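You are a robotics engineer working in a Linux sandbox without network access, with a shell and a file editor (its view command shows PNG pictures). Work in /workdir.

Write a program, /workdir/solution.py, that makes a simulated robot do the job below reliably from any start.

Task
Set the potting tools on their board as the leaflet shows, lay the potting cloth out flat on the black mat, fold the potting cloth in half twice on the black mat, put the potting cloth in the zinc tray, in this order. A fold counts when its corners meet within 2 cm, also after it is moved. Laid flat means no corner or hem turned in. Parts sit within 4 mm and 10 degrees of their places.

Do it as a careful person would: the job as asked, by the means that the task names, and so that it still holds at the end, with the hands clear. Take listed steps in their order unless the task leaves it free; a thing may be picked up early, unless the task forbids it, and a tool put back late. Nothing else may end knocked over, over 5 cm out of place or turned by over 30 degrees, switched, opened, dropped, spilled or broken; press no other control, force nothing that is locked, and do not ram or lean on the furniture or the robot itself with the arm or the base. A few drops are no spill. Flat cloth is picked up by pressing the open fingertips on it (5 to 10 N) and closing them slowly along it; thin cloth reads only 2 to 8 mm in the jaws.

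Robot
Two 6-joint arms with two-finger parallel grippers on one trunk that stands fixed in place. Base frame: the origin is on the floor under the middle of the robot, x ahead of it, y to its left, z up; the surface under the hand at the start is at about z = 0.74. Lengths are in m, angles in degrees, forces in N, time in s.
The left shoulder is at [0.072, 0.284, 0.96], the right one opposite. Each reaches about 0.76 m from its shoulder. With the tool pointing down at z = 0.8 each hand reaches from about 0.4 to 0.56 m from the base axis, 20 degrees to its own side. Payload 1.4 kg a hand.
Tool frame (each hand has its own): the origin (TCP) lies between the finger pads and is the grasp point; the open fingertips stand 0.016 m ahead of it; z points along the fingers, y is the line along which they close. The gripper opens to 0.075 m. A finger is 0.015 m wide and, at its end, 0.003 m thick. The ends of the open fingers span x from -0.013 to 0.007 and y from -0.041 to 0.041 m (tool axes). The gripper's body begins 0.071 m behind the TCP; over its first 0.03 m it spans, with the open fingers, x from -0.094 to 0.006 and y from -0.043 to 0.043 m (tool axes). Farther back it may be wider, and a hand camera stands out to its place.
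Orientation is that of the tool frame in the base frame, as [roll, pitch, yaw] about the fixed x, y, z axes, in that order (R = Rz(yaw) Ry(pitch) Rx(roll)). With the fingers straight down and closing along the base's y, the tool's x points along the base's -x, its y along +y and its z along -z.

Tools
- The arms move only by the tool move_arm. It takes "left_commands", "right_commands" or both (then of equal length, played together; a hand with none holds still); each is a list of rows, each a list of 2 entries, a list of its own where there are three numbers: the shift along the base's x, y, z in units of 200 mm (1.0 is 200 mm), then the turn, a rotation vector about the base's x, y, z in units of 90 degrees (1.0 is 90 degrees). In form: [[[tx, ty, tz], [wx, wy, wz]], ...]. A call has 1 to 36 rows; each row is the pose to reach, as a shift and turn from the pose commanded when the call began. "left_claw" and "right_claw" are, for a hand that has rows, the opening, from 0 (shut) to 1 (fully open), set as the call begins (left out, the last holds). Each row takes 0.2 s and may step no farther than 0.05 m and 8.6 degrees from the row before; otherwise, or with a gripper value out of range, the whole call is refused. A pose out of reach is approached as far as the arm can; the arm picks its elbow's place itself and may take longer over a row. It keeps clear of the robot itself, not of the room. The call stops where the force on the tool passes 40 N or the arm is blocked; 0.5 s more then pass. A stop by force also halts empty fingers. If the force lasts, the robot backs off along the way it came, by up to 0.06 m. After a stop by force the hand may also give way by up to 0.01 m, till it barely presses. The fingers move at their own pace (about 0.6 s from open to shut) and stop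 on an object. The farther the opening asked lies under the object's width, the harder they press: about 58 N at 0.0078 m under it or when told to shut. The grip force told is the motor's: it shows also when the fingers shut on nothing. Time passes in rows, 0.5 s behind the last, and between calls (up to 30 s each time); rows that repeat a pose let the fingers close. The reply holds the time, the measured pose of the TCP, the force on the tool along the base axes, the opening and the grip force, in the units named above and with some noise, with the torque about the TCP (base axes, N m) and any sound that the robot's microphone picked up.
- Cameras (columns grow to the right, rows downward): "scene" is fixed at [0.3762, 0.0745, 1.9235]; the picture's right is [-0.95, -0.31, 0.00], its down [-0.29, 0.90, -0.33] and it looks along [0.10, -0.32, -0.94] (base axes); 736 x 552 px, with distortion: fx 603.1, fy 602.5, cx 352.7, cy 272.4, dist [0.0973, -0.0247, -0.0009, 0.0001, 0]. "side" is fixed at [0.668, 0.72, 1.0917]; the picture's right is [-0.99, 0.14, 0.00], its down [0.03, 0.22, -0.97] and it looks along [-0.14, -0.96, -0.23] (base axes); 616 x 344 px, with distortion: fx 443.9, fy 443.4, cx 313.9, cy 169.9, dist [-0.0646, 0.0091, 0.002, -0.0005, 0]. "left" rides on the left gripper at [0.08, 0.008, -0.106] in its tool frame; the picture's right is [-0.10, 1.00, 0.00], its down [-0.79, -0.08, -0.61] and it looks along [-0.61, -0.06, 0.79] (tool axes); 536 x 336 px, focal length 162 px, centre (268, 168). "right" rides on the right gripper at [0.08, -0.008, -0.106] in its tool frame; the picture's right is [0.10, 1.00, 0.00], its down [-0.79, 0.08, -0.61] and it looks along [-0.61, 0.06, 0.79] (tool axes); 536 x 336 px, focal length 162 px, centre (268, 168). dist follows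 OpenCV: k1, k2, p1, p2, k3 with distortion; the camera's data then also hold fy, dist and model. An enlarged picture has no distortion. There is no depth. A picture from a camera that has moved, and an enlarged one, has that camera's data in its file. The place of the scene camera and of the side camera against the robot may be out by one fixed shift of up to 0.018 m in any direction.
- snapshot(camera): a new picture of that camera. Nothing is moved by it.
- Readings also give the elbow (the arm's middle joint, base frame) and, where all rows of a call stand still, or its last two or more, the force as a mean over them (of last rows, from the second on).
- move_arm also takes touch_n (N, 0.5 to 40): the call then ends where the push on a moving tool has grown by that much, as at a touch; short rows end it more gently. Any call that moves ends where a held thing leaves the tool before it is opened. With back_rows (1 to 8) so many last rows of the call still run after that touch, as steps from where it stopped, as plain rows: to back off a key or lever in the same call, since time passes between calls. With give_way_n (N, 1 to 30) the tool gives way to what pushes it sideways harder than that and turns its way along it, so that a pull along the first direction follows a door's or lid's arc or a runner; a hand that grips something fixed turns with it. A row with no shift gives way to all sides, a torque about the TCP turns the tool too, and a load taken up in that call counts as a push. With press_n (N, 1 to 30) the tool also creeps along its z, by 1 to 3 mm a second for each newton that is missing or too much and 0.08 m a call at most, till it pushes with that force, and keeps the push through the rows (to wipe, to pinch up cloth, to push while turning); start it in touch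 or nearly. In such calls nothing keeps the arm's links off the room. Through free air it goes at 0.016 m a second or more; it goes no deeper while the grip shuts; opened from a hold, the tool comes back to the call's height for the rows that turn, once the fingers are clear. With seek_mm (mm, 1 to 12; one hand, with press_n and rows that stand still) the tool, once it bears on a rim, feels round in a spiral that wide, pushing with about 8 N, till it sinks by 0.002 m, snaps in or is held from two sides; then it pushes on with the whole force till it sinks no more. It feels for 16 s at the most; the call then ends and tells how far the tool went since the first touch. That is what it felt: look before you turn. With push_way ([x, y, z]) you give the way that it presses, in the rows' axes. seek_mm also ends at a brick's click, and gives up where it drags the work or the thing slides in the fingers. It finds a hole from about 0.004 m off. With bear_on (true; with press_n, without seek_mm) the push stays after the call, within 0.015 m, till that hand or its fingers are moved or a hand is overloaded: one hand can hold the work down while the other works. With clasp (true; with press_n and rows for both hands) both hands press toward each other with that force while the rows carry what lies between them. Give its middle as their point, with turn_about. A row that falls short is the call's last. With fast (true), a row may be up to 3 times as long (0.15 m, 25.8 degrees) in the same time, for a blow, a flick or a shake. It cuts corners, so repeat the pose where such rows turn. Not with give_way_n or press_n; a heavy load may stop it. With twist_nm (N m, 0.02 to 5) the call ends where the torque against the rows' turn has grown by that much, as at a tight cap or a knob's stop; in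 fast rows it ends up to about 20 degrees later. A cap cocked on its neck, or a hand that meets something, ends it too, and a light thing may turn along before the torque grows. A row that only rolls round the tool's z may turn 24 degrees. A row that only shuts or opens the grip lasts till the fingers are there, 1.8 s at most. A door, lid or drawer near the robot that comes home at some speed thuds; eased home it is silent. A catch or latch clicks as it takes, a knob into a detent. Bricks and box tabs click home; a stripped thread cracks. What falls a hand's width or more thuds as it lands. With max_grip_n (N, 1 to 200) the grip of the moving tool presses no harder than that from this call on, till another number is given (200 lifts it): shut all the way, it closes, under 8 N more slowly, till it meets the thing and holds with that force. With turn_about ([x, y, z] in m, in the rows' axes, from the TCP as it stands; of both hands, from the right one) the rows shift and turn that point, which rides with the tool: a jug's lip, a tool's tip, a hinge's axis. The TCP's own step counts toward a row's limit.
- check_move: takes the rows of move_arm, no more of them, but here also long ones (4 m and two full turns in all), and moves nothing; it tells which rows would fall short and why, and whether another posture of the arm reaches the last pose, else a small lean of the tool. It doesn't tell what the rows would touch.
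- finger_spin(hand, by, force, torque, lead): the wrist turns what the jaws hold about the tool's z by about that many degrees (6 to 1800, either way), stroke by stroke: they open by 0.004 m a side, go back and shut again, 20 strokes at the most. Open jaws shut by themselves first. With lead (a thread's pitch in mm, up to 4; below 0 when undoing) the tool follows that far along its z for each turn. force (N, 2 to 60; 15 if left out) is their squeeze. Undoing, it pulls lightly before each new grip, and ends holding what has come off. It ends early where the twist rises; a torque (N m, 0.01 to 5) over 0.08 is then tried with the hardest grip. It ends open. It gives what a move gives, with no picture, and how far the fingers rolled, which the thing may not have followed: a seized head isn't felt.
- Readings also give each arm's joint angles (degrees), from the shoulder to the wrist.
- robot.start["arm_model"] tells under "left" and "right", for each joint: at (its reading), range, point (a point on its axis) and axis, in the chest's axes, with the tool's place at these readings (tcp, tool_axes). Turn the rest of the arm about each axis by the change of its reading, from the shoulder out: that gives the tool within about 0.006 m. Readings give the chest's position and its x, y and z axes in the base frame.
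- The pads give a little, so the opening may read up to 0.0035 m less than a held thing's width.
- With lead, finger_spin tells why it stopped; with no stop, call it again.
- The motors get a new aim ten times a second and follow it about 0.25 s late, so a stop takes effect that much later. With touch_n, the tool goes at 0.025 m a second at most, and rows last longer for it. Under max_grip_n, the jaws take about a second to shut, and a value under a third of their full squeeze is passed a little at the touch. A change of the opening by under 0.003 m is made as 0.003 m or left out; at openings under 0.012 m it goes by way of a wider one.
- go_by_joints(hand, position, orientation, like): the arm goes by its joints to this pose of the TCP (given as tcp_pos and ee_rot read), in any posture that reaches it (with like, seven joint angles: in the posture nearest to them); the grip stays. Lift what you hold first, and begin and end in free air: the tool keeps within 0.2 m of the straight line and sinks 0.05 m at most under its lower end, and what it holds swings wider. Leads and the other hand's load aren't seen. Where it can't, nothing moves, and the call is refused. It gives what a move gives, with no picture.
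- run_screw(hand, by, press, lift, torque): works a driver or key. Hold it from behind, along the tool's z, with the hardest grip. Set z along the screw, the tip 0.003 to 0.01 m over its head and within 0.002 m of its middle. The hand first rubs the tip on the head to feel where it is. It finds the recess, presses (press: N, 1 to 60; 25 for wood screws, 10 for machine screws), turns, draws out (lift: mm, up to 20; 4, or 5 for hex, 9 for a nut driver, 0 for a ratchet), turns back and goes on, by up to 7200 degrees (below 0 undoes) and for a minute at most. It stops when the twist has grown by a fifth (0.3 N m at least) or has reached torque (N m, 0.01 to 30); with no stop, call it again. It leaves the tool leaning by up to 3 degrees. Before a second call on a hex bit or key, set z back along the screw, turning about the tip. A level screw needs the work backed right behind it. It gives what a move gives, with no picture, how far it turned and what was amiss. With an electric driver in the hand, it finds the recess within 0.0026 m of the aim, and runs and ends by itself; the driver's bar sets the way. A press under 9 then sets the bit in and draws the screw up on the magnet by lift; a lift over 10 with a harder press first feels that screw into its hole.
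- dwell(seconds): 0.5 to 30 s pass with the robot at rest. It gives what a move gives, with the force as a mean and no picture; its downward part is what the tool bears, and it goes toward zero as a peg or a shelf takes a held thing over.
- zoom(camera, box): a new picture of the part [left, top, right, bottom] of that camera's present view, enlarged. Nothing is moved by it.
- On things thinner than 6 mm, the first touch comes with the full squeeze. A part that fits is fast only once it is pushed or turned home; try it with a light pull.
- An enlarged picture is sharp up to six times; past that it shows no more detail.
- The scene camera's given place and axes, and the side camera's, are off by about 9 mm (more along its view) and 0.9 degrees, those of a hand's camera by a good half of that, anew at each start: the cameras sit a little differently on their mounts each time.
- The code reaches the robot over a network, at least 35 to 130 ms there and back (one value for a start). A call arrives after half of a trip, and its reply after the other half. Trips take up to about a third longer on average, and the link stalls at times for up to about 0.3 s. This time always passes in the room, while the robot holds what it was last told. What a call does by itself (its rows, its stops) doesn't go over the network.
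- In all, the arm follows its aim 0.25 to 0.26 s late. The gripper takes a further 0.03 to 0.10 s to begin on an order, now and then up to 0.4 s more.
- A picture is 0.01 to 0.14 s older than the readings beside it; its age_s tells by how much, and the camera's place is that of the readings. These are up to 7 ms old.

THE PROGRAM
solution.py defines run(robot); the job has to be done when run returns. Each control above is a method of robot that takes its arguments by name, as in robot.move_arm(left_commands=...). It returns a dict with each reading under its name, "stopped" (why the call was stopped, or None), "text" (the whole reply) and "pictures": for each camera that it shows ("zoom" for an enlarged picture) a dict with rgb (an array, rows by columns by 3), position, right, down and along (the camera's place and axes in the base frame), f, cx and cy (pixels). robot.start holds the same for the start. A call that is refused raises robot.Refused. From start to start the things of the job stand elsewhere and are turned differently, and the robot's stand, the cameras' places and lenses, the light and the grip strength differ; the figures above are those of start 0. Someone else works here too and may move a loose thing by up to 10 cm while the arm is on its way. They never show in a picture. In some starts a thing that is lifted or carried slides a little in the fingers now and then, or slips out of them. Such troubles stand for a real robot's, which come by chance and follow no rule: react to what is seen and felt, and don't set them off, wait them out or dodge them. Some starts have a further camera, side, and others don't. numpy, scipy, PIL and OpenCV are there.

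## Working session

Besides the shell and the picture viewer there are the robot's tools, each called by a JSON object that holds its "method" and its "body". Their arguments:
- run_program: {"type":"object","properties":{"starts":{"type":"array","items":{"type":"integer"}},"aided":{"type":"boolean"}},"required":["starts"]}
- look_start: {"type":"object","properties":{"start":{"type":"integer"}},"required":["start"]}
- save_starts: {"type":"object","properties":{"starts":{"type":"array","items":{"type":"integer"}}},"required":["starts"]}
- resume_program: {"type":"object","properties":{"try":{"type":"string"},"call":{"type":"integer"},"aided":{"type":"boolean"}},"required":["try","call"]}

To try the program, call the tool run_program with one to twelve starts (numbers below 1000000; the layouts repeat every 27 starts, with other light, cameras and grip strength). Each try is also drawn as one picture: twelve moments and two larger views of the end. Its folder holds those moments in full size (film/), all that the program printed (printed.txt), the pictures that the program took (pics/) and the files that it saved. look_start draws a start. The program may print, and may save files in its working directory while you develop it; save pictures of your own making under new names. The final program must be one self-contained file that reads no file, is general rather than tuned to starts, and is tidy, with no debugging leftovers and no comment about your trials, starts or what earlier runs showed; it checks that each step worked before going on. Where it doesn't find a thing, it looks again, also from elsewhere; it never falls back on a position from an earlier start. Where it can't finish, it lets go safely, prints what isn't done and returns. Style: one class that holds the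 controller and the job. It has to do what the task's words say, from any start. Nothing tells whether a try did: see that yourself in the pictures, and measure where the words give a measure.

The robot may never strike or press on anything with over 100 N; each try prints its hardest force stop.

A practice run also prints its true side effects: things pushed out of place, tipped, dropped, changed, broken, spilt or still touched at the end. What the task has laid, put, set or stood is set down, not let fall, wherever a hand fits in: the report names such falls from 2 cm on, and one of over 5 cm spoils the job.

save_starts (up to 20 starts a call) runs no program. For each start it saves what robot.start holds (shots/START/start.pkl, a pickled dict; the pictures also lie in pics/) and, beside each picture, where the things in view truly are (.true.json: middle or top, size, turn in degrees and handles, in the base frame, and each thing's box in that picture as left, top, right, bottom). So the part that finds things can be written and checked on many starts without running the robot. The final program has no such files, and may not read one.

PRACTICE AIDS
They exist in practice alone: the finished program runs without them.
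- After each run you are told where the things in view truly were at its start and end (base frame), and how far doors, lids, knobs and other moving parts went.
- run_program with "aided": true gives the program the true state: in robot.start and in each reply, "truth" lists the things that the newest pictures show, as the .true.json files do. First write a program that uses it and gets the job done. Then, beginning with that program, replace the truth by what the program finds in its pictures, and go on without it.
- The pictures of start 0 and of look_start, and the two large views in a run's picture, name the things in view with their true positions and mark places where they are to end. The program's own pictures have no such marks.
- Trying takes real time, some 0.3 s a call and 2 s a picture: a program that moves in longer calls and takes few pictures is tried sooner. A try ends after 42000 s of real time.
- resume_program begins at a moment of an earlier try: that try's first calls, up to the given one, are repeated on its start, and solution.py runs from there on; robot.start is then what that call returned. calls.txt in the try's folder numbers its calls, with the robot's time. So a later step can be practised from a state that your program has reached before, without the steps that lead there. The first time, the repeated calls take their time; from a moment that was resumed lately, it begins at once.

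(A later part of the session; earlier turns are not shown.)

{"method": "run_program", "body": {"starts": [224,226,225,228,229,230,233], "aided": true}}

```text
start 224: the program ran to its end; ended at 301 s after 185 calls; force stops 0; side effects: kit blower is still touched; picture: runs/100_start224/film.png
truly, at the start (base frame, m): tool board middle [0.191, 0.478, 0.751], turned -102.0 degrees; red mini spade middle [0.574, -0.118, 0.754], turned 36.0 degrees; yellow mini rake middle [0.479, 0.013, 0.756], turned 36.0 degrees; blue mini brush middle [0.604, -0.164, 0.754], turned 36.0 degrees; purple mini dibber middle [0.51, -0.032, 0.755], turned 36.0 degrees; white mini fork middle [0.543, -0.074, 0.754], turned 36.0 degrees; squeeze bottle middle [0.671, -0.029, 0.808], turned -54.0 degrees; air blower middle [0.714, -0.089, 0.8], turned -54.0 degrees; sealed powder tub middle [0.628, 0.031, 0.769], turned -54.0 degrees; twine spool middle [0.584, 0.092, 0.771], turned -54.0 degrees; potting cloth middle [0.408, 0.239, 0.766], its own corners [[0.274, 0.225, 0.743], [0.392, 0.233, 0.743], [0.561, 0.218, 0.743], [0.351, 0.25, 0.77]], 19% lying open; black mat top [0.379, 0.238, 0.742], turned -45.0 degrees; kit tray top [0.58, -0.048, 0.745], turned -54.0 degrees
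truly, at the end (base frame, m): tool board middle [0.141, 0.564, 0.751], turned -103.0 degrees; red mini spade middle [0.547, -0.127, 0.754], turned 36.0 degrees; yellow mini rake middle [0.449, 0.003, 0.756], turned 36.0 degrees; blue mini brush middle [0.577, -0.172, 0.754], turned 36.0 degrees; purple mini dibber middle [0.481, -0.041, 0.755], turned 36.0 degrees; white mini fork middle [0.515, -0.083, 0.754], turned 36.0 degrees; squeeze bottle middle [0.281, 0.576, 0.813], turned -101.0 degrees; air blower middle [0.259, 0.328, 0.798], turned 1.0 degrees; sealed powder tub middle [0.597, 0.024, 0.769], turned -54.0 degrees; twine spool middle [0.554, 0.083, 0.771], turned -54.0 degrees; potting cloth middle [0.408, 0.239, 0.766], its own corners [[0.274, 0.225, 0.743], [0.392, 0.233, 0.743], [0.561, 0.218, 0.743], [0.351, 0.25, 0.77]], 19% lying open; black mat top [0.379, 0.238, 0.742], turned -45.0 degrees; kit tray top [0.551, -0.057, 0.745], turned -54.0 degrees; leaflet middle [0.373, 0.747, 0.873], turned -42.0 degrees

start 226: the program ran to its end; ended at 301 s after 183 calls; force stops 0; side effects: none; picture: runs/100_start226/film.png
truly, at the start (base frame, m): tool board middle [0.452, 0.5, 0.751], turned 11.0 degrees; red mini spade middle [0.416, -0.09, 0.754], turned -85.0 degrees; yellow mini rake middle [0.577, -0.075, 0.756], turned -85.0 degrees; blue mini brush middle [0.362, -0.092, 0.754], turned -85.0 degrees; purple mini dibber middle [0.523, -0.079, 0.755], turned -85.0 degrees; white mini fork middle [0.469, -0.086, 0.755], turned -85.0 degrees; squeeze bottle middle [0.443, -0.219, 0.807], turned -175.0 degrees; air blower middle [0.37, -0.225, 0.8], turned -175.0 degrees; sealed powder tub middle [0.517, -0.212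, 0.768], turned -175.0 degrees; twine spool middle [0.591, -0.206, 0.77], turned -175.0 degrees; potting cloth middle [0.389, 0.174, 0.764], its own corners [[0.319, 0.276, 0.745], [0.376, 0.201, 0.743], [0.467, 0.073, 0.743], [0.32, 0.233, 0.773]], 20% lying open; kit tray top [0.473, -0.13, 0.745], turned -175.0 degrees; zinc tray middle [0.473, -0.13, 0.749], turned -175.0 degrees
truly, at the end (base frame, m): tool board middle [0.436, 0.594, 0.751], turned 10.0 degrees; red mini spade middle [0.416, -0.09, 0.754], turned -85.0 degrees; yellow mini rake middle [0.577, -0.075, 0.756], turned -85.0 degrees; blue mini brush middle [0.362, -0.092, 0.754], turned -85.0 degrees; purple mini dibber middle [0.523, -0.079, 0.755], turned -85.0 degrees; white mini fork middle [0.469, -0.086, 0.755], turned -85.0 degrees; squeeze bottle middle [0.369, 0.721, 0.811], turned 19.0 degrees; air blower middle [0.451, 0.734, 0.804], turned 0.0 degrees; sealed powder tub middle [0.517, -0.212, 0.768], turned -175.0 degrees; twine spool middle [0.466, 0.666, 0.774], turned 4.0 degrees; potting cloth middle [0.389, 0.174, 0.764], its own corners [[0.319, 0.276, 0.745], [0.376, 0.201, 0.743], [0.467, 0.073, 0.743], [0.32, 0.233, 0.773]], 20% lying open; kit tray top [0.473, -0.13, 0.745], turned -175.0 degrees

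start 225: the program ran to its end; ended at 304 s after 175 calls; force stops 0; side effects: none; picture: runs/100_start225/film.png
truly, at the start (base frame, m): tool board middle [0.521, 0.43, 0.752], turned 169.0 degrees; red mini spade middle [0.52, -0.365, 0.753], turned 73.0 degrees; yellow mini rake middle [0.365, -0.318, 0.754], turned 73.0 degrees; blue mini brush middle [0.571, -0.383, 0.753], turned 73.0 degrees; purple mini dibber middle [0.416, -0.334, 0.753], turned 73.0 degrees; white mini fork middle [0.469, -0.349, 0.753], turned 73.0 degrees; squeeze bottle middle [0.543, -0.236, 0.807], turned -17.0 degrees; air blower middle [0.613, -0.258, 0.8], turned -17.0 degrees; sealed powder tub middle [0.472, -0.214, 0.767], turned -17.0 degrees; twine spool middle [0.401, -0.191, 0.769], turned -17.0 degrees; potting cloth middle [0.445, 0.136, 0.766], its own corners [[0.351, 0.218, 0.743], [0.434, 0.151, 0.743], [0.53, 0.026, 0.744], [0.39, 0.205, 0.759]], 19% lying open; kit tray top [0.482, -0.306, 0.744], turned -17.0 degrees; zinc tray middle [0.482, -0.306, 0.748], turned -17.0 degrees
truly, at the end (base frame, m): tool board middle [0.524, 0.541, 0.751], turned 174.0 degrees; red mini spade middle [0.52, -0.365, 0.753], turned 73.0 degrees; yellow mini rake middle [0.365, -0.318, 0.754], turned 73.0 degrees; blue mini brush middle [0.571, -0.383, 0.753], turned 73.0 degrees; purple mini dibber middle [0.416, -0.334, 0.753], turned 73.0 degrees; white mini fork middle [0.469, -0.349, 0.753], turned 73.0 degrees; squeeze bottle middle [0.552, 0.4, 0.813], turned -9.0 degrees; air blower middle [0.47, 0.409, 0.806], turned -6.0 degrees; sealed powder tub middle [0.472, -0.214, 0.767], turned -17.0 degrees; twine spool middle [0.401,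 -0.191, 0.769], turned -17.0 degrees; potting cloth middle [0.445, 0.136, 0.766], its own corners [[0.351, 0.218, 0.743], [0.434, 0.151, 0.743], [0.53, 0.026, 0.744], [0.39, 0.205, 0.759]], 19% lying open; kit tray top [0.482, -0.306, 0.744], turned -17.0 degrees; zinc tray middle [0.482, -0.306, 0.748], turned -17.0 degrees

start 228: the program ran to its end; ended at 300 s after 181 calls; force stops 0; side effects: kit twine is still touched; picture: runs/100_start228/film.png
truly, at the start (base frame, m): tool board middle [0.394, 0.416, 0.751], turned 128.0 degrees; red mini spade middle [0.436, -0.219, 0.754], turned -123.0 degrees; yellow mini rake middle [0.574, -0.305, 0.755], turned -123.0 degrees; blue mini brush middle [0.392, -0.188, 0.755], turned -123.0 degrees; purple mini dibber middle [0.528, -0.276, 0.754], turned -123.0 degrees; white mini fork middle [0.482, -0.249, 0.754], turned -123.0 degrees; squeeze bottle middle [0.381, -0.339, 0.808], turned 147.0 degrees; air blower middle [0.318, -0.299, 0.801], turned 147.0 degrees; sealed powder tub middle [0.443, -0.378, 0.768], turned 147.0 degrees; twine spool middle [0.505, -0.418, 0.769], turned 147.0 degrees; potting cloth middle [0.521, 0.046, 0.768], its own corners [[0.431, 0.112, 0.759], [0.511, 0.044, 0.743], [0.631, -0.031, 0.746], [0.46, 0.081, 0.789]], 18% lying open; black mat top [0.436, 0.1, 0.742], turned -90.0 degrees; kit tray top [0.457, -0.287, 0.745], turned 147.0 degrees; zinc tray middle [0.457, -0.287, 0.749], turned 147.0 degrees
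truly, at the end (base frame, m): tool board middle [0.381, 0.494, 0.751], turned 127.0 degrees; red mini spade middle [0.436, -0.219, 0.754], turned -123.0 degrees; yellow mini rake middle [0.574, -0.305, 0.755], turned -123.0 degrees; blue mini brush middle [0.392, -0.188, 0.755], turned -123.0 degrees; purple mini dibber middle [0.528, -0.276, 0.754], turned -123.0 degrees; white mini fork middle [0.482, -0.249, 0.754], turned -123.0 degrees; squeeze bottle middle [0.298, 0.378, 0.813], turned 127.0 degrees; air blower middle [0.246, 0.446, 0.805], turned 128.0 degrees; sealed powder tub middle [0.443, -0.378, 0.768], turned 147.0 degrees; twine spool middle [0.317, 0.038, 0.783], turned -180.0 degrees; potting cloth middle [0.521, 0.046, 0.768], its own corners [[0.431, 0.112, 0.759], [0.511, 0.044, 0.743], [0.631, -0.031, 0.746], [0.46, 0.081, 0.789]], 18% lying open; black mat top [0.436, 0.1, 0.742], turned -90.0 degrees; kit tray top [0.457, -0.287, 0.745], turned 147.0 degrees; zinc tray middle [0.457, -0.287, 0.749], turned 147.0 degrees

start 229: the program ran to its end; ended at 301 s after 180 calls; force stops 1, the hardest at 40 N; side effects: none; picture: runs/100_start229/film.png
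truly, at the start (base frame, m): tool board middle [0.419, 0.427, 0.75], turned -46.0 degrees; red mini spade middle [0.375, -0.384, 0.754], turned -20.0 degrees; yellow mini rake middle [0.428, -0.231, 0.756], turned -20.0 degrees; blue mini brush middle [0.355, -0.434, 0.754], turned -19.0 degrees; purple mini dibber middle [0.409, -0.282, 0.755], turned -20.0 degrees; white mini fork middle [0.393, -0.334, 0.754], turned -20.0 degrees; squeeze bottle middle [0.503, -0.412, 0.808], turned -110.0 degrees; air blower middle [0.479, -0.482, 0.8], turned -110.0 degrees; sealed powder tub middle [0.528, -0.342, 0.769], turned -110.0 degrees; twine spool middle [0.553, -0.273, 0.771], turned -110.0 degrees; potting cloth middle [0.432, 0.008, 0.764], its own corners [[0.34, 0.112, 0.747], [0.425, 0.008, 0.743], [0.529, -0.088, 0.743], [0.39, 0.084, 0.769]], 22% lying open; black mat top [0.436, 0.0, 0.742], turned -90.0 degrees; kit tray top [0.436, -0.349, 0.745], turned -110.0 degrees; zinc tray middle [0.436, -0.349, 0.749], turned -110.0 degrees
truly, at the end (base frame, m): tool board middle [0.419, 0.427, 0.75], turned -46.0 degrees; red mini spade middle [0.375, -0.384, 0.754], turned -20.0 degrees; yellow mini rake middle [0.428, -0.231, 0.756], turned -20.0 degrees; blue mini brush middle [0.355, -0.434, 0.754], turned -19.0 degrees; purple mini dibber middle [0.409, -0.282, 0.755], turned -20.0 degrees; white mini fork middle [0.393, -0.334, 0.754], turned -20.0 degrees; squeeze bottle middle [0.485, 0.554, 0.811], turned -43.0 degrees; air blower middle [0.543, 0.493, 0.804], turned -44.0 degrees; sealed powder tub middle [0.528, -0.342, 0.769], turned -110.0 degrees; twine spool middle [0.32, -0.092, 0.767], turned -119.0 degrees; potting cloth middle [0.432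, 0.008, 0.764], its own corners [[0.34, 0.112, 0.747], [0.425, 0.008, 0.743], [0.529, -0.088, 0.743], [0.39, 0.084, 0.769]], 22% lying open; kit tray top [0.436, -0.349, 0.745], turned -110.0 degrees; leaflet middle [0.777, 0.318, 0.873], turned -91.0 degrees

start 230: the program ran to its end; ended at 300 s after 181 calls; force stops 0; side effects: none; picture: runs/100_start230/film.png
truly, at the start (base frame, m): tool board middle [0.468, 0.238, 0.751], turned -7.0 degrees; red mini spade middle [0.476, -0.426, 0.753], turned -112.0 degrees; yellow mini rake middle [0.627, -0.484, 0.754], turned -112.0 degrees; blue mini brush middle [0.426, -0.404, 0.753], turned -112.0 degrees; purple mini dibber middle [0.577, -0.464, 0.753], turned -112.0 degrees; white mini fork middle [0.526, -0.446, 0.753], turned -112.0 degrees; squeeze bottle middle [0.443, -0.553, 0.807], turned 158.0 degrees; air blower middle [0.375, -0.526, 0.8], turned 158.0 degrees; sealed powder tub middle [0.512, -0.581, 0.767], turned 158.0 degrees; twine spool middle [0.581, -0.608, 0.769], turned 158.0 degrees; potting cloth middle [0.546, -0.122, 0.766], its own corners [[0.459, -0.045, 0.765], [0.528, -0.105, 0.743], [0.641, -0.213, 0.743], [0.498, -0.048, 0.78]], 19% lying open; black mat top [0.486, -0.05, 0.742], turned -90.0 degrees; kit tray top [0.509, -0.488, 0.744], turned 158.0 degrees; zinc tray middle [0.509, -0.488, 0.748], turned 158.0 degrees
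truly, at the end (base frame, m): tool board middle [0.483, 0.341, 0.751], turned -8.0 degrees; red mini spade middle [0.476, -0.426, 0.753], turned -112.0 degrees; yellow mini rake middle [0.627, -0.484, 0.754], turned -112.0 degrees; blue mini brush middle [0.426, -0.404, 0.753], turned -112.0 degrees; purple mini dibber middle [0.577, -0.464, 0.753], turned -112.0 degrees; white mini fork middle [0.526, -0.446, 0.753], turned -112.0 degrees; squeeze bottle middle [0.459, 0.481, 0.811], turned -14.0 degrees; air blower middle [0.542, 0.469, 0.804], turned -10.0 degrees; sealed powder tub middle [0.512, -0.581, 0.767], turned 158.0 degrees; twine spool middle [0.337, -0.08, 0.767], turned -61.0 degrees; potting cloth middle [0.546, -0.122, 0.766], its own corners [[0.459, -0.045, 0.765], [0.528, -0.105, 0.743], [0.641, -0.213, 0.743], [0.498, -0.048, 0.78]], 19% lying open; black mat top [0.486, -0.05, 0.742], turned -90.0 degrees; kit tray top [0.509, -0.488, 0.744], turned 158.0 degrees; zinc tray middle [0.509, -0.488, 0.748], turned 158.0 degrees

start 233: the program ran to its end; ended at 303 s after 181 calls; force stops 0; side effects: kit twine is still touched; picture: runs/100_start233/film.png
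truly, at the start (base frame, m): tool board middle [0.461, 0.298, 0.751], turned -112.0 degrees; red mini spade middle [0.61, -0.527, 0.753], turned 103.0 degrees; yellow mini rake middle [0.453, -0.564, 0.754], turned 103.0 degrees; blue mini brush middle [0.663, -0.517, 0.753], turned 103.0 degrees; purple mini dibber middle [0.505, -0.552, 0.753], turned 103.0 degrees; white mini fork middle [0.558, -0.538, 0.753], turned 103.0 degrees; squeeze bottle middle [0.565, -0.403, 0.807], turned 13.0 degrees; air blower middle [0.637, -0.387, 0.8], turned 13.0 degrees; sealed powder tub middle [0.493, -0.42, 0.767], turned 13.0 degrees; twine spool middle [0.421, -0.436, 0.769], turned 13.0 degrees; potting cloth middle [0.507, -0.035, 0.765], its own corners [[0.425, 0.06, 0.743], [0.491, -0.026, 0.743], [0.563, -0.165, 0.743], [0.447, 0.042, 0.751]], 19% lying open; black mat top [0.486, -0.05, 0.742], turned -90.0 degrees; kit tray top [0.548, -0.494, 0.744], turned 13.0 degrees; zinc tray middle [0.548, -0.494, 0.748], turned 13.0 degrees
truly, at the end (base frame, m): tool board middle [0.469, 0.312, 0.751], turned -112.0 degrees; red mini spade middle [0.61, -0.527, 0.753], turned 103.0 degrees; yellow mini rake middle [0.453, -0.564, 0.754], turned 103.0 degrees; blue mini brush middle [0.663, -0.517, 0.753], turned 103.0 degrees; purple mini dibber middle [0.505, -0.552, 0.753], turned 103.0 degrees; white mini fork middle [0.558, -0.538, 0.753], turned 103.0 degrees; squeeze bottle middle [0.609, 0.302, 0.812], turned -113.0 degrees; air blower middle [0.579, 0.224, 0.806], turned -111.0 degrees; sealed powder tub middle [0.493, -0.42, 0.767], turned 13.0 degrees; twine spool middle [0.404, -0.135, 0.807], turned 149.0 degrees; potting cloth middle [0.507, -0.035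, 0.765], its own corners [[0.425, 0.06, 0.743], [0.491, -0.026, 0.743], [0.563, -0.165, 0.743], [0.447, 0.042, 0.751]], 19% lying open; black mat top [0.486, -0.05, 0.742], turned -90.0 degrees; kit tray top [0.548, -0.494, 0.744], turned 13.0 degrees; zinc tray middle [0.548, -0.494, 0.748], turned 13.0 degrees
```

```bash
cd /workdir; cut -c1-210 runs/100_start226/dev.txt | head -90; echo; cut -c1-150 runs/100_start224/dev.txt | head -60; grep -B1 -h "TILT" runs/100*/dev.txt | grep -v "^--" | paste - - | cut -c1-150
```

```text
survey 0.99 542
calib 2.8
   board share 1.00 [-0. -0.]
   seek squeeze bottle 0.68 True err [3 5 1] 1 tilt 0
   seek air blower 0.80 True err [2 3 1] 1 tilt 0
   seek twine spool 0.95 True err [2 6 0] 1 tilt 0
   seek powder tub 0.82 True err [2 5 0] 1 tilt 0
   seek purple dibber 0.79 True err [ 0  6 -1] 1 tilt 0
   seek blue brush 0.76 True err [0 3 0] 0 tilt 0
   seek yellow rake 0.75 True err [ 0  8 -1] 0 tilt 0
   seek red spade 0.79 True err [ 0  4 -1] 1 tilt 0
   seek white fork 0.73 True err [ 1  6 -1] 2 tilt 0
   shove left [-14.  99.   0.] cost 0.2 lean 22 share 1.00 294
   haul left [-16. 111.   0.] miss 1.1 [-0.7  0.1  0.   0.5  2.2 -0.4] [3.5, -2.4, -1.1]
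   board share 1.00 [-16.9  94.2]
   board share 1.00 [-0. -0.]
MOVE air blower left seat cost 3.6 lean 33 h 0.851 to [0.44 0.74] t 119 
   look left 0.87 0.78 [-1.6 -1.   1.1] err [1 2 2] 1 tilt 0
   straddle [[-1.7, 0.7, -2.5], [0.5, 0.4, -0.1]] [4.7, -5.8, -2.0] [58.4, 70.0, 0.0, 40.5, 36.8, 76.2, -21.2] 
   grip left 0.0436 [[2.1, -1.6, 1.6], [0.4, 0.5, -0.1]]
   in hand 0.57 0.51 [[0.1, -0.3, 1.1], [0.0, -1.1, -0.0]] err [-12   8   3] 6 tilt 1
   seat 1.00 88 [ 0.1  0.1  0.1 -1.2  3.7  1.2] sd [0.7 1.3 0.6]
   down [[-1.4, 6.0, 0.7], [1.3, -0.1, 0.5]] [1.5, 0.9, 6.4]
   in hand 0.46 0.32 [[-0.7, 0.0, 2.3], [0.0, -0.2, 0.0]] err [-13   2   3] 7 tilt 15
   TILT 1.6 air blower
   seat 1.00 92 [ 0.1  0.1  0.2 -0.8  4.   1. ] sd [0.7 1.4 0.7]
   sits 0.74 0.65 [[-0.2, -1.7, 1.5], [0.4, -0.2, 0.0]] TRUE [-1.9 -0.7 -0.8] -10 tilt 0
===== air blower True TRUE [-1.9 -0.7 -0.8] -10 tilt 0
   board share 1.00 [-0.2 -0.1]
   tray moved [0. 0.]
   stay squeeze bottle 0.58 [ 1. -4.  0.] 0 err [2 4 1] -9 tilt 0
MOVE squeeze bottle left seat cost 3.2 lean 47 h 0.866 to [0.36 0.72] t 170 
   look left 0.67 0.61 [-1.6  2.6  1. ] err [0 6 1] -9 tilt 0
   straddle [[-0.8, 0.9, -1.6], [0.5, 0.3, 0.0]] [3.8, -5.1, -0.7] [49.7, 68.8, 0.0, 45.4, 22.0, 65.7, -24.1] 
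   grip left 0.0408 [[1.8, -0.7, 0.3], [0.1, 0.5, -0.2]]
   in hand 0.53 0.49 [[2.4, -0.3, 3.6], [-0.0, -1.9, -0.0]] err [-13   4   3] -8 tilt 1
   seat 0.98 55 [ 0.2  0.2  0.1 -3.2  4.6  1. ] sd [1.  1.7 0.7]
   down [[-0.2, -2.0, 0.8], [0.4, 0.2, 0.0]] [0.5, -2.2, 3.5]
   in hand 0.44 0.43 [[1.4, -0.0, -0.2], [-0.0, 0.5, -0.0]] err [-14   5   1] -8 tilt 2
   TILT 0.3 squeeze bottle
   seat 1.00 80 [ 0.2  0.1  0.3 -2.4  4.3  1.3] sd [1.  2.2 0.8]
   sits 0.55 0.50 [[-0.2, -1.4, 1.5], [0.3, -0.1, 0.0]] TRUE [-0.9  0.7 -0.8] 9 tilt 0
===== squeeze bottle True TRUE [-0.9  0.7 -0.8] 9 tilt 0
   board share 1.00 [-0.  0.]
   tray moved [-2.5 -2.5]
MOVE twine spool right relay cost 5.9 lean 41 h 0.814 to [0.58 0.08] t 217 
   look right 0.61 0.53 [-3.5 -4.7 -2.5] err [-2  2 -3] 1 tilt 0
   straddle [[-0.7, -0.5, -0.2], [-0.1, 0.2, -0.0]] [-4.7, -0.2, 0.9] [10.3, 47.7, 0.0, 92.6, -1.0, 92.7, 2.9] 
   grip right 0.0358 [[0.7, -0.4, -0.3], [0.1, 0.2, -0.0]]
   in hand 0.75 0.64 [[-4.7, -0.3, -5.2], [-0.1, 0.7, -0.0]] err [-3  5 -7] 6 tilt 1
   down [[-2.0, 0.1, -4.7], [0.1, 0.0, 0.2]] [-2.6, -1.8, 0.6]
MOVE twine spool left seat cost 1.1 lean 33 h 0.814 to [0.45 0.67] t 251 
   look left 1.04 0.99 [ 2.1  1.9 -1.4] err [-3  7 -1] 6 tilt 0
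   straddle [[0.5, -1.2, 0.4], [-0.1, -0.1, -0.0]] [-5.1, 1.3, -0.1] [20.5, 57.9, 0.0, 67.8, 22.0, 74.2, -24.7] 
   grip left 0.0358 [[-1.2, -0.4, 0.4], [0.0, -0.1, -0.0]]
   in hand 0.82 0.86 [[-1.1, -0.2, -1.8], [-0.1, 0.8, 0.0]] err [-11   8   0] 7 tilt 2
   seat 0.96 130 [ 0.3 -0.   0.2 -1.9  2.7  0.5] sd [0.4 0.4 0.4]
   down [[0.3, 1.2, -0.6], [-0.1, -0.2, -0.0]] [1.0, 0.2, 5.1]
   seat 0.99 186 [ 0.2 -0.1  0.3 -1.9  3.7  1.1] sd [0.4 0.5 0.5]
   sits 0.74 0.72 [[2.2, -0.9, 0.4], [0.0, 0.3, -0.0]] TRUE [ 1.  -0.3  0.2] -6 tilt 0
===== twine spool True TRUE [ 1.  -0.3  0.2] -6 tilt 0
CRASH  return step()
  File "solution.py", line 3477, in fill_board
    return self.set_tools()
           ~~~~~~~~~~~~~~^^
  File "solution.py", line 2325, in set_tools
    self.review([item for item in hopeful if item.name not in self.inspected])
    ~~~~~~~~~~~^^^^^^^^^^^^^^^^^^^^^^^^^^^^^^^^^^^^^^^^^^^^^^^^^^^^^^^^^^^^^^^
  File "solution.py", line 1910, in review
    self.park()
    ~~~~~~~~~^^
  File "solution.py", line 1681, in park
    self.play(paths, free=True)
    ~~~~~~~~~^^^^^^^^^^^^^^^^^^
  File "solution.py", line 1401, in play
    self.reading, claws = self.robot.move_arm(**call, **options), None
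                          ~~~~~~~~~~~~~~~~~~~^^^^^^^^^^^^^^^^^^^
  File "solution.py", line 3540, in g
    if r.get('clock',0)>getattr(s,'_cap',[1e9])[0]: s._cap[0]+=60;raise TimeoutError
                                                                  ^^^^^^^^^^^^^^^^^^
TimeoutError

UNDONE None

survey 0.93 204
calib 3.3
   board share 0.99 [0.1 0.1]
   seek squeeze bottle 0.70 True err [7 7 0] 1 tilt 0
   seek air blower 0.75 True err [8 8 1] 1 tilt 0
   seek twine spool 0.91 True err [ 5  5 -1] 1 tilt 0
   seek powder tub 0.83 True err [ 6  7 -1] 1 tilt 0
   seek purple dibber 0.81 True err [ 6  5 -1] 0 tilt 0
   seek blue brush 0.77 True err [9 6 1] 1 tilt 0
   seek yellow rake 0.78 True err [ 6  4 -2] 1 tilt 0
   seek red spade 0.79 True err [ 7  4 -1] 1 tilt 0
   seek white fork 0.82 True err [ 9  5 -1] 0 tilt 0
   shove left [-21.  75.   0.] cost 0.6 lean 23 share 1.00 24
   haul left [-25.  87.   0.] miss 2.7 [ 0.2  0.3 -0.1 -2.4  2.6 -0.4] [0.0, -1.1, 1.6]
   board share 0.97 [ 3.5 73.7]
   shove left [-52.  20.   0.] cost 0.3 lean 22 share 1.00 39
   haul left [-63.  25.   0.] miss 6.2 [-0.1  0.4 -0.1  1.3  1.2 -0.3] [4.0, 0.2, -2.1]
   board share 0.99 [-55.   11.9]
   board share 1.00 [-0.1  0.1]
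MOVE air blower None t 130 
===== air blower False TRUE [466.4 569.2  -4.8] 49 tilt 0
   board share 0.99 [0. 0.]
MOVE squeeze bottle right relay cost 6.4 lean 52 h 0.865 to [0.23 0.12] t 130 
   look right 0.81 0.80 [-2.2 -6.7 -1.4] err [ 5  0 -2] 1 tilt 0
   straddle [[1.2, 1.0, -1.4], [0.1, 0.1, -0.1]] [-5.4, -3.2, 0.5] [26.9, 73.1, 0.0, 42.1, 15.8, 106.1, 14.0] 
   grip right 0.041 [[0.3, 0.9, 1.9], [-0.0, 0.1, 0.1]]
   in hand 0.70 0.70 [[-0.7, -0.0, 0.3], [-0.2, -0.8, -0.0]] err [1 4 2] 1 tilt 1
   down [[-1.4, 0.7, 1.4], [0.7, 0.4, -0.0]] [-1.8, -0.9, 3.6]
MOVE squeeze bottle left seat cost 0.7 lean -0 h 0.841 to [0.28 0.58] t 167 
   look left 0.62 0.39 [-1.6 -2.5  1.3] err [1 0 1] 1 tilt 0
   straddle [[-0.9, 1.8, 0.9], [0.3, 0.2, 0.2]] [-2.0, 1.2, 3.0] [47.8, 17.8, 0.0, 127.3, 34.9, 92.0, 5.6] 
   grip left 0.041 [[1.8, 0.8, -0.9], [-0.1, 0.3, -0.2]]
   in hand 0.63 0.32 [[-2.1, -0.1, 1.4], [0.4, 0.2, -0.0]] err [-5  2  3] -0 tilt 2
   seat 0.94 328 [ 0.1  0.7  0.  -1.9  2.1  2.5] sd [1.1 0.7 0.9]
   down [[-0.1, -1.0, 0.7], [-0.5, 0.1, -0.3]] [-0.6, -1.1, 3.7]
   in hand 0.70 0.45 [[-0.5, -0.2, 0.7], [0.5, -0.9, -0.0]] err [-4  1  4] -0 tilt 2
   TILT 1.7 squeeze bottle
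   seat 0.96 352 [ 0.   0.5  0.1 -2.1  2.9  3.1] sd [1.  0.7 0.8]
   sits 0.96 0.85 [[1.5, -1.1, 1.9], [0.1, 0.6, 0.0]] TRUE [-0.2 -2.3  1.2] 2 tilt 0
===== squeeze bottle True TRUE [-0.2 -2.3  1.2] 2 tilt 0
   board share 1.00 [-0.  0.]
MOVE air blower None t 216 
   drag tray left [-28.  -9.   0.] cost 5.2
   rim 0.0029 [0.4 0.4 0.1]
   haul left [0. 0. 8.] miss 2.1 [ 0.1 -0.6 -0.5  1.1 -0.4  0.3] [-0.3, -0.6, -4.2]
   haul left [-28.  -9.   0.] miss 2.5 [ 0.4 -0.5 -0.7  1.1 -0.1 -0.7] [5.8, -2.3, -4.9]
   board share 1.00 [-0.   0.1]
   tray moved [-30.  -5.]
===== air blower False TRUE [479.5 543.5  -4.8] 49 tilt 0
   board share 1.00 [0. 0.]
   tray moved [ 2.5 -2.5]
   stay twine spool 0.91 [-1. -4.  0.] 0 err [ 5  5 -1] 1 tilt 0
   stay purple dibber 0.85 [ 0. -6. -0.] 1 err [ 6  2 -2] 0 tilt 0
   stay blue brush 0.76 [ 3. -4.  0.] 1 err [9 5 1] 1 tilt 0
   stay yellow rake 0.80 [ 1. -6. -0.] 1 err [ 7  3 -2] 2 tilt 0
   stay red spade 0.79 [ 2. -5. -0.] 1 err [ 7  3 -1] 2 tilt 0
   stay white fork 0.84 [ 4. -4. -0.] 0 err [ 8  4 -1] 1 tilt 0
MOVE air blower right relay cost 6.2 lean 47 h 0.905 to [0.26 0.33] t 247 
   look right 0.95 0.82 [-2.8 -7.1 -1.7] err [ 5  0 -1] 1 tilt 0
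   straddle [[-0.1, -1.1, -3.0], [-0.2, 0.1, -0.4]] [-4.3, -1.9, 1.8] [17.3, 72.5, 0.0, 44.4, 17.3, 87.5, -1.4] 
   in hand 0.70 0.45 [[-0.5, -0.2, 0.7], [0.5, -0.9, -0.0]] err [-4  1  4] -0 tilt 2	   TILT 1.7 squeeze bottle
   in hand 0.71 0.57 [[-1.1, -0.2, 0.5], [-0.1, -0.7, 0.0]] err [-6  2  1] -180 tilt 1	   TILT 0.4 air blower
   in hand 0.81 0.73 [[0.7, 0.1, 1.0], [-0.0, -2.7, 0.0]] err [-4  1  1] -177 tilt 0	   TILT 2.7 squeeze bottle
   in hand 0.46 0.32 [[-0.7, 0.0, 2.3], [0.0, -0.2, 0.0]] err [-13   2   3] 7 tilt 15	   TILT 1.6 air blower
   in hand 0.44 0.43 [[1.4, -0.0, -0.2], [-0.0, 0.5, -0.0]] err [-14   5   1] -8 tilt 2	   TILT 0.3 squeeze bottle
   in hand 0.67 0.52 [[-0.4, -0.1, -0.2], [-0.1, -1.8, 0.0]] err [-6  0  2] -1 tilt 1	   TILT 0.9 air blower
   in hand 0.83 0.79 [[0.1, -0.6, 0.3], [-0.1, -1.8, 0.0]] err [-6  0  1] 0 tilt 1	   TILT 1.3 squeeze bottle
   in hand 0.74 0.70 [[-0.1, -0.1, 0.1], [-0.1, 0.3, 0.0]] err [2 2 2] -2 tilt 0	   TILT 0.7 air blower
   in hand 0.80 0.73 [[0.2, -0.1, -0.1], [-0.0, -0.5, 0.0]] err [4 0 3] -1 tilt 1	   TILT 1.0 squeeze bottle
   in hand 0.59 0.42 [[-0.3, 0.2, 0.4], [-0.2, 0.5, 0.0]] err [ 1  3 -1] 2 tilt 2	   TILT 0.1 air blower
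   in hand 0.68 0.59 [[1.3, -0.2, -0.4], [0.1, -1.6, 0.0]] err [2 6 0] 6 tilt 0	   TILT 1.3 squeeze bottle
   in hand 0.86 0.77 [[0.1, -0.1, 0.1], [0.0, -0.1, 0.0]] err [-6  5 -3] 2 tilt 1	   TILT 0.7 squeeze bottle
   in hand 0.63 0.50 [[5.8, -0.2, -3.1], [-0.0, 11.9, -0.0]] err [-5  6 -6] -1 tilt 14	   TILT 10.8 air blower
   in hand 0.48 0.32 [[0.4, 0.3, 0.3], [-0.0, 2.0, -0.0]] err [-10   4  -5] -1 tilt 8	   TILT 0.3 air blower
```

```bash
cd /workdir && grep -n "PATIENCE" src/*.py && cat fin.sh && grep -n "def has_tipped" -A32 src/k_items.py && grep -n "def look_in_hand" -A70 src/k_items.py
```

```text
src/e_cloth_vision.py:13:PATIENCE = 8000
src/p_cloth.py:517:        while self.reading["clock"] < PATIENCE:
#!/bin/bash
cd /workdir; cat src/[a-z]_*.py | grep -v '# DEV$' > ${1:-solution.py}; python names.py ${1:-solution.py} x | grep -v "unused local"
426:    def has_tipped(self, hand, item, grasp):
427-        """Looks whether a tall item has tipped in the fingers, as it does when its foot meets the rim of its well."""
428-        if item.rest < 0.04 or not self.holds(hand, item):
429-            return False
430-        self.look_in_hand(hand, item, grasp)
431-        log('   TILT %.1f' % np.degrees(np.arccos(min(1, self.poses[item.name][2, 2]))), item.name)  # DEV
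432-        return self.poses[item.name][2, 2] < math.cos(0.15)
433-
434-    def deliver(self, item, move, grasp):
435-        """Carries the held item where the move takes it and sets it down; gives the move made, or None if the item is lost on the way."""
436-        hand, ways = move.hand, [(move.way[:1], 0.015, 1), (move.way[1:], 0.04, 4)]
437-        for attempt in range(9):
438-            for way, step, still in ways:
439-                if self.holds(hand, item):
440-                    self.follow({hand: way}, step, still=still)
441-            if not self.holds(hand, item):
442-                break
443-            grasp, target, tipped = self.look_in_hand(hand, item, grasp), move.target, False
444-            seat = self.look_at_seat(hand, item) if move.final else self.board @ item.seat
445-            if seat is not None or attempt == 8:
446-                target = target if seat is None else seat @ inverse(self.board @ item.seat) @ target
447-                down = self.lower_item(hand, item, target @ grasp)
448-                tipped = move.final and self.has_tipped(hand, item, grasp)
449-                if ((down and not tipped) or not move.final or attempt == 8) and self.holds(hand, item):
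450-                    self.release(hand, item, target, target @ grasp, move.final)
451-                    return move
452-            ways = [([shifted(target @ grasp, 0.025 * UP)], 0.015, 3)]
453-            if seat is None or tipped or attempt % 3 == 2:
454-                grasp = inverse(self.poses[item.name]) @ self.where(hand) if tipped else grasp
455-                self.poses[item.name] = self.where(hand) @ inverse(grasp)
456-                self.track_furniture(self.picture("scene"))
457-                move = self.plan_move(item, hand, grasp) or NS(**{**vars(move), "way": move.way[-1:]})
458-                ways.append((move.way, 0.03, 4))
165:    def look_in_hand(self, hand, item, grasp):
166-        """The tool's pose in the frame of the item that it holds, which may have slid in the fingers."""
167-        T = self.where(hand)
168-        P, closing = T @ inverse(grasp), unit(T[:3, 1] * [1, 1, 0])
169-        cam = develop(self.zoom_on(hand, apply(P, item.bulk)[:, None] + box_corners([0, 0, 0], 0.014)), self.gains[hand])
170-        axes = np.array([np.cross(closing, UP), closing, UP]).T
171-        near, far = (spot_item(cam, squashed(item, grasp[:3, 1], self.gap(hand)), P, [0.005, tilt, 0.008, slide, 0.0007, drop], axes)
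172-                     for tilt, slide, drop in ((0.07, 0.003, 0.005), (0.25, 0.009, 0.009)))
173-        fit = far if far.quality > near.quality + 0.08 else near
174-        if fit is far: log('   wider %.2f %.2f' % (near.quality, far.quality))  # DEV
175-        log('   in hand %.2f %.2f' % (fit.quality, fit.share), np.round(pose_change(P, fit.pose) @ axes * [[1e3], [57.3]], 1).tolist(), dev_miss(self, item, fit.pose)); dev_pic(self, 'held', cam, item, fit.pose)  # DEV
176-        self.poses[item.name] = fit.pose if fit.quality > 0.36 else P
177-        return inverse(self.poses[item.name]) @ T
178-
179-    def look_at_seat(self, hand, item):
180-        """The pose of an item's seat as a hand's camera sees it, or None if the board is not where it was."""
181-        cam = self.picture(hand)
182-        fit = self.fit_board(cam, self.board, [0.008, 0.008, 0.015, 0.005, 0.005, 0.003], (10, 6, 3, 2), item.seat)
183-        log('   seat %.2f %d' % (fit.share, fit.good), np.round(fit.v * np.repeat([57.3, 1e3], 3), 1), 'sd', np.round(np.sqrt(np.diag(fit.covariance))[3:] * 1e3, 1)); dev_pic(self, 'board', cam, item, fit.pose)  # DEV
184-        return fit.pose @ item.seat if fit.share > 0.45 else None
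185-
186-    def check_seat(self, hand, item, least):
187-        """Counts an item as seated if a hand's camera shows it in its seat at least this clearly."""
188-        seat = self.look_at_seat(hand, item)
189-        if seat is None:
190-            return
191-        cam = self.zoom_on(hand, apply(seat, item.bulk)[:, None] + box_corners([0, 0, 0], 0.015))
192-        fit = spot_item(cam, item, seat, [0.02, 0.02, 0.002 if item.upright else 0.03, 0.004, 0.004, 0.0015])
193-        miss = pose_change(seat, fit.pose)
194-        log('   sits %.2f %.2f' % (fit.quality, fit.share), np.round(miss @ seat[:3, :3] * [[1e3], [57.3]], 1).tolist(), dev_seat(self, item)); dev_pic(self, 'sits', cam, item, fit.pose)  # DEV
195-        if item.upright and fit.quality > least:
196-            self.handled.discard(item.name)
197-        if fit.quality < least or norm(miss[0, :2]) > (0.0048 if item.upright else 0.0038) or miss[0, 2] > 0.004 or norm(miss[1]) > 0.12:
198-            return
199-        self.check_roll(hand, item, fit.pose, cam)
200-        if item.name not in self.rolls:
201-            self.seated.add(item.name)
202-
203-    # ------------------------------------------------------------ planning a tool's way
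204-
205-    def eased(self, hand, T, most=0.42):
206-        """Tool poses that lean outward, about the TCP, as little as brings them well within reach."""
207-        out = T[:, :3, 3] - SHOULDER[hand]
208-        axes = np.cross(out, UP) / np.linalg.norm(out[:, :2], axis=1, keepdims=True)
209-        options = np.tile(T, (5, 1, 1, 1))
210-        for option, lean in zip(options, np.linspace(0, most, 5)):
211-            option[:, :3, :3] = Rotation.from_rotvec(lean * axes).as_matrix() @ T[:, :3, :3]
212-        ease = np.minimum(self.angles_for(hand, options)[1], 0.2) - 0.02 * np.arange(5)[:, None]
213-        return options[ease.argmax(0), np.arange(len(T))]
214-
215-    def hover_over(self, hand, T):
216-        """Where a hand waits before it goes down to tool poses."""
217-        return self.eased(hand, (pose(p=0.05 * UP) @ T @ STAND_OFF).reshape(-1, 4, 4)).reshape(T.shape)
218-
219-    def access_cost(self, hand, item, places, grasps):
220-        """What it costs a hand to come to an item and to leave it, for item poses that stand on one level; more in a way that has failed."""
221-        T, floor = places @ grasps, self.floor_under(places[0, :3, 3])
222-        lifted = self.eased(hand, pose(p=0.04 * UP) @ T, item.sway)
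223-        stations = np.concatenate([T, T @ blend(np.eye(4), STAND_OFF, 0.5), T @ STAND_OFF, self.hover_over(hand, T), lifted])
224-        slack, room = self.pose_quality(hand, stations, item.opening, (item.name, "table", OTHER[hand], "board" * int(floor == BOARD_Z)))
225-        slack, room = slack.reshape(5, -1).min(0), room.reshape(5, -1).min(0)
226-        room = np.minimum(room, lowest(T, item.opening, 0.025) - floor - 0.004)
227-        reach = np.linalg.norm(T[:, :2, 3] - SHOULDER[hand][:2], axis=1)
228-        failed = sum(np.maximum(1.3 - np.linalg.norm((T - S) * [1, 1, 1, 20], axis=(1, 2)), 0) for S in self.setbacks[hand, item.name])
229-        return ((1.5 if item.upright else 5) * (1 + T[:, 2, 2]) + 4 * np.maximum(reach - 0.5, 0) + 5 * np.maximum(0.25 - slack, 0)
230-                + 100 * np.maximum(0.02 - room, 0) + 50 * ((slack < 0.03) | (room < 0.001)) + 2.5 * failed)
231-
232-    def best_places(self, hand, item, places, costs, grasps):
233-        """For each grasp, the least cost of access to one of an item's poses, with that pose's own cost; and that pose."""
234-        cost = self.access_cost(hand, item, np.repeat(places, len(grasps), 0), np.tile(grasps, (len(places), 1, 1)))
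235-        cost = cost.reshape(-1, len(grasps)) + costs[:, None]
```

```bash
cd /workdir && ls runs/100_start226 | grep held | head -30; ls runs/100_start233 | grep held | head -30; grep -h -B1 "TILT" runs/100_start*/dev.txt | cut -c1-220 | head -50; cat t181.py | head -40; grep -n "def dev_pic" -A14 *lib*.py parts/*lib*.py 2>/dev/null | head -40
```

```text
p_001_held.pkl
p_003_held.pkl
p_007_held.pkl
p_009_held.pkl
p_013_held.pkl
p_015_held.pkl
p_001_held.pkl
p_003_held.pkl
p_005_held.pkl
p_009_held.pkl
p_011_held.pkl
p_013_held.pkl
p_014_held.pkl
p_016_held.pkl
   in hand 0.70 0.45 [[-0.5, -0.2, 0.7], [0.5, -0.9, -0.0]] err [-4  1  4] -0 tilt 2
   TILT 1.7 squeeze bottle
--
   in hand 0.71 0.57 [[-1.1, -0.2, 0.5], [-0.1, -0.7, 0.0]] err [-6  2  1] -180 tilt 1
   TILT 0.4 air blower
--
   in hand 0.81 0.73 [[0.7, 0.1, 1.0], [-0.0, -2.7, 0.0]] err [-4  1  1] -177 tilt 0
   TILT 2.7 squeeze bottle
--
   in hand 0.46 0.32 [[-0.7, 0.0, 2.3], [0.0, -0.2, 0.0]] err [-13   2   3] 7 tilt 15
   TILT 1.6 air blower
--
   in hand 0.44 0.43 [[1.4, -0.0, -0.2], [-0.0, 0.5, -0.0]] err [-14   5   1] -8 tilt 2
   TILT 0.3 squeeze bottle
--
   in hand 0.67 0.52 [[-0.4, -0.1, -0.2], [-0.1, -1.8, 0.0]] err [-6  0  2] -1 tilt 1
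   TILT 0.9 air blower
--
   in hand 0.83 0.79 [[0.1, -0.6, 0.3], [-0.1, -1.8, 0.0]] err [-6  0  1] 0 tilt 1
   TILT 1.3 squeeze bottle
--
   in hand 0.74 0.70 [[-0.1, -0.1, 0.1], [-0.1, 0.3, 0.0]] err [2 2 2] -2 tilt 0
   TILT 0.7 air blower
--
   in hand 0.80 0.73 [[0.2, -0.1, -0.1], [-0.0, -0.5, 0.0]] err [4 0 3] -1 tilt 1
   TILT 1.0 squeeze bottle
--
   in hand 0.59 0.42 [[-0.3, 0.2, 0.4], [-0.2, 0.5, 0.0]] err [ 1  3 -1] 2 tilt 2
   TILT 0.1 air blower
--
   in hand 0.68 0.59 [[1.3, -0.2, -0.4], [0.1, -1.6, 0.0]] err [2 6 0] 6 tilt 0
   TILT 1.3 squeeze bottle
--
   in hand 0.86 0.77 [[0.1, -0.1, 0.1], [0.0, -0.1, 0.0]] err [-6  5 -3] 2 tilt 1
   TILT 0.7 squeeze bottle
--
   in hand 0.63 0.50 [[5.8, -0.2, -3.1], [-0.0, 11.9, -0.0]] err [-5  6 -6] -1 tilt 14
   TILT 10.8 air blower
--
   in hand 0.48 0.32 [[0.4, 0.3, 0.3], [-0.0, 2.0, -0.0]] err [-10   4  -5] -1 tilt 8
   TILT 0.3 air blower
exec(open('dev.py').read())
import time
from multiprocessing import Pool
log=lambda *a:None
def one(d):
    G=colour_gain(load(d+'/pics/000_scene.png').rgb);o=[d[-3:]]
    for hide in (0,1):
        c=load(d+'/pics/005_scene.png');m=np.zeros(c.rgb.shape[:2],np.uint8);paint_hull(m,c,box_corners(*PLATFORM));m=cv2.dilate(m,np.ones((5,5),np.uint8))
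        if hide: paint_hull(m,c,apply(b,box_corners([.07,-.09,0],[.07,.12,0])))
        cover(develop(c,G),m);t=time.time();b,sb=find_board(c);t=time.time()-t
        o+=[b[:2,3].round(3),round(np.degrees(heading(b[:,0]))),'%.2f %.1fs'%(sb,t)]
    return o
if __name__=='__main__':
    with Pool(2) as p:
        for l in p.imap(one,sorted(glob.glob('runs/098*')+glob.glob('runs/094*'))): print(*l,flush=True)
```

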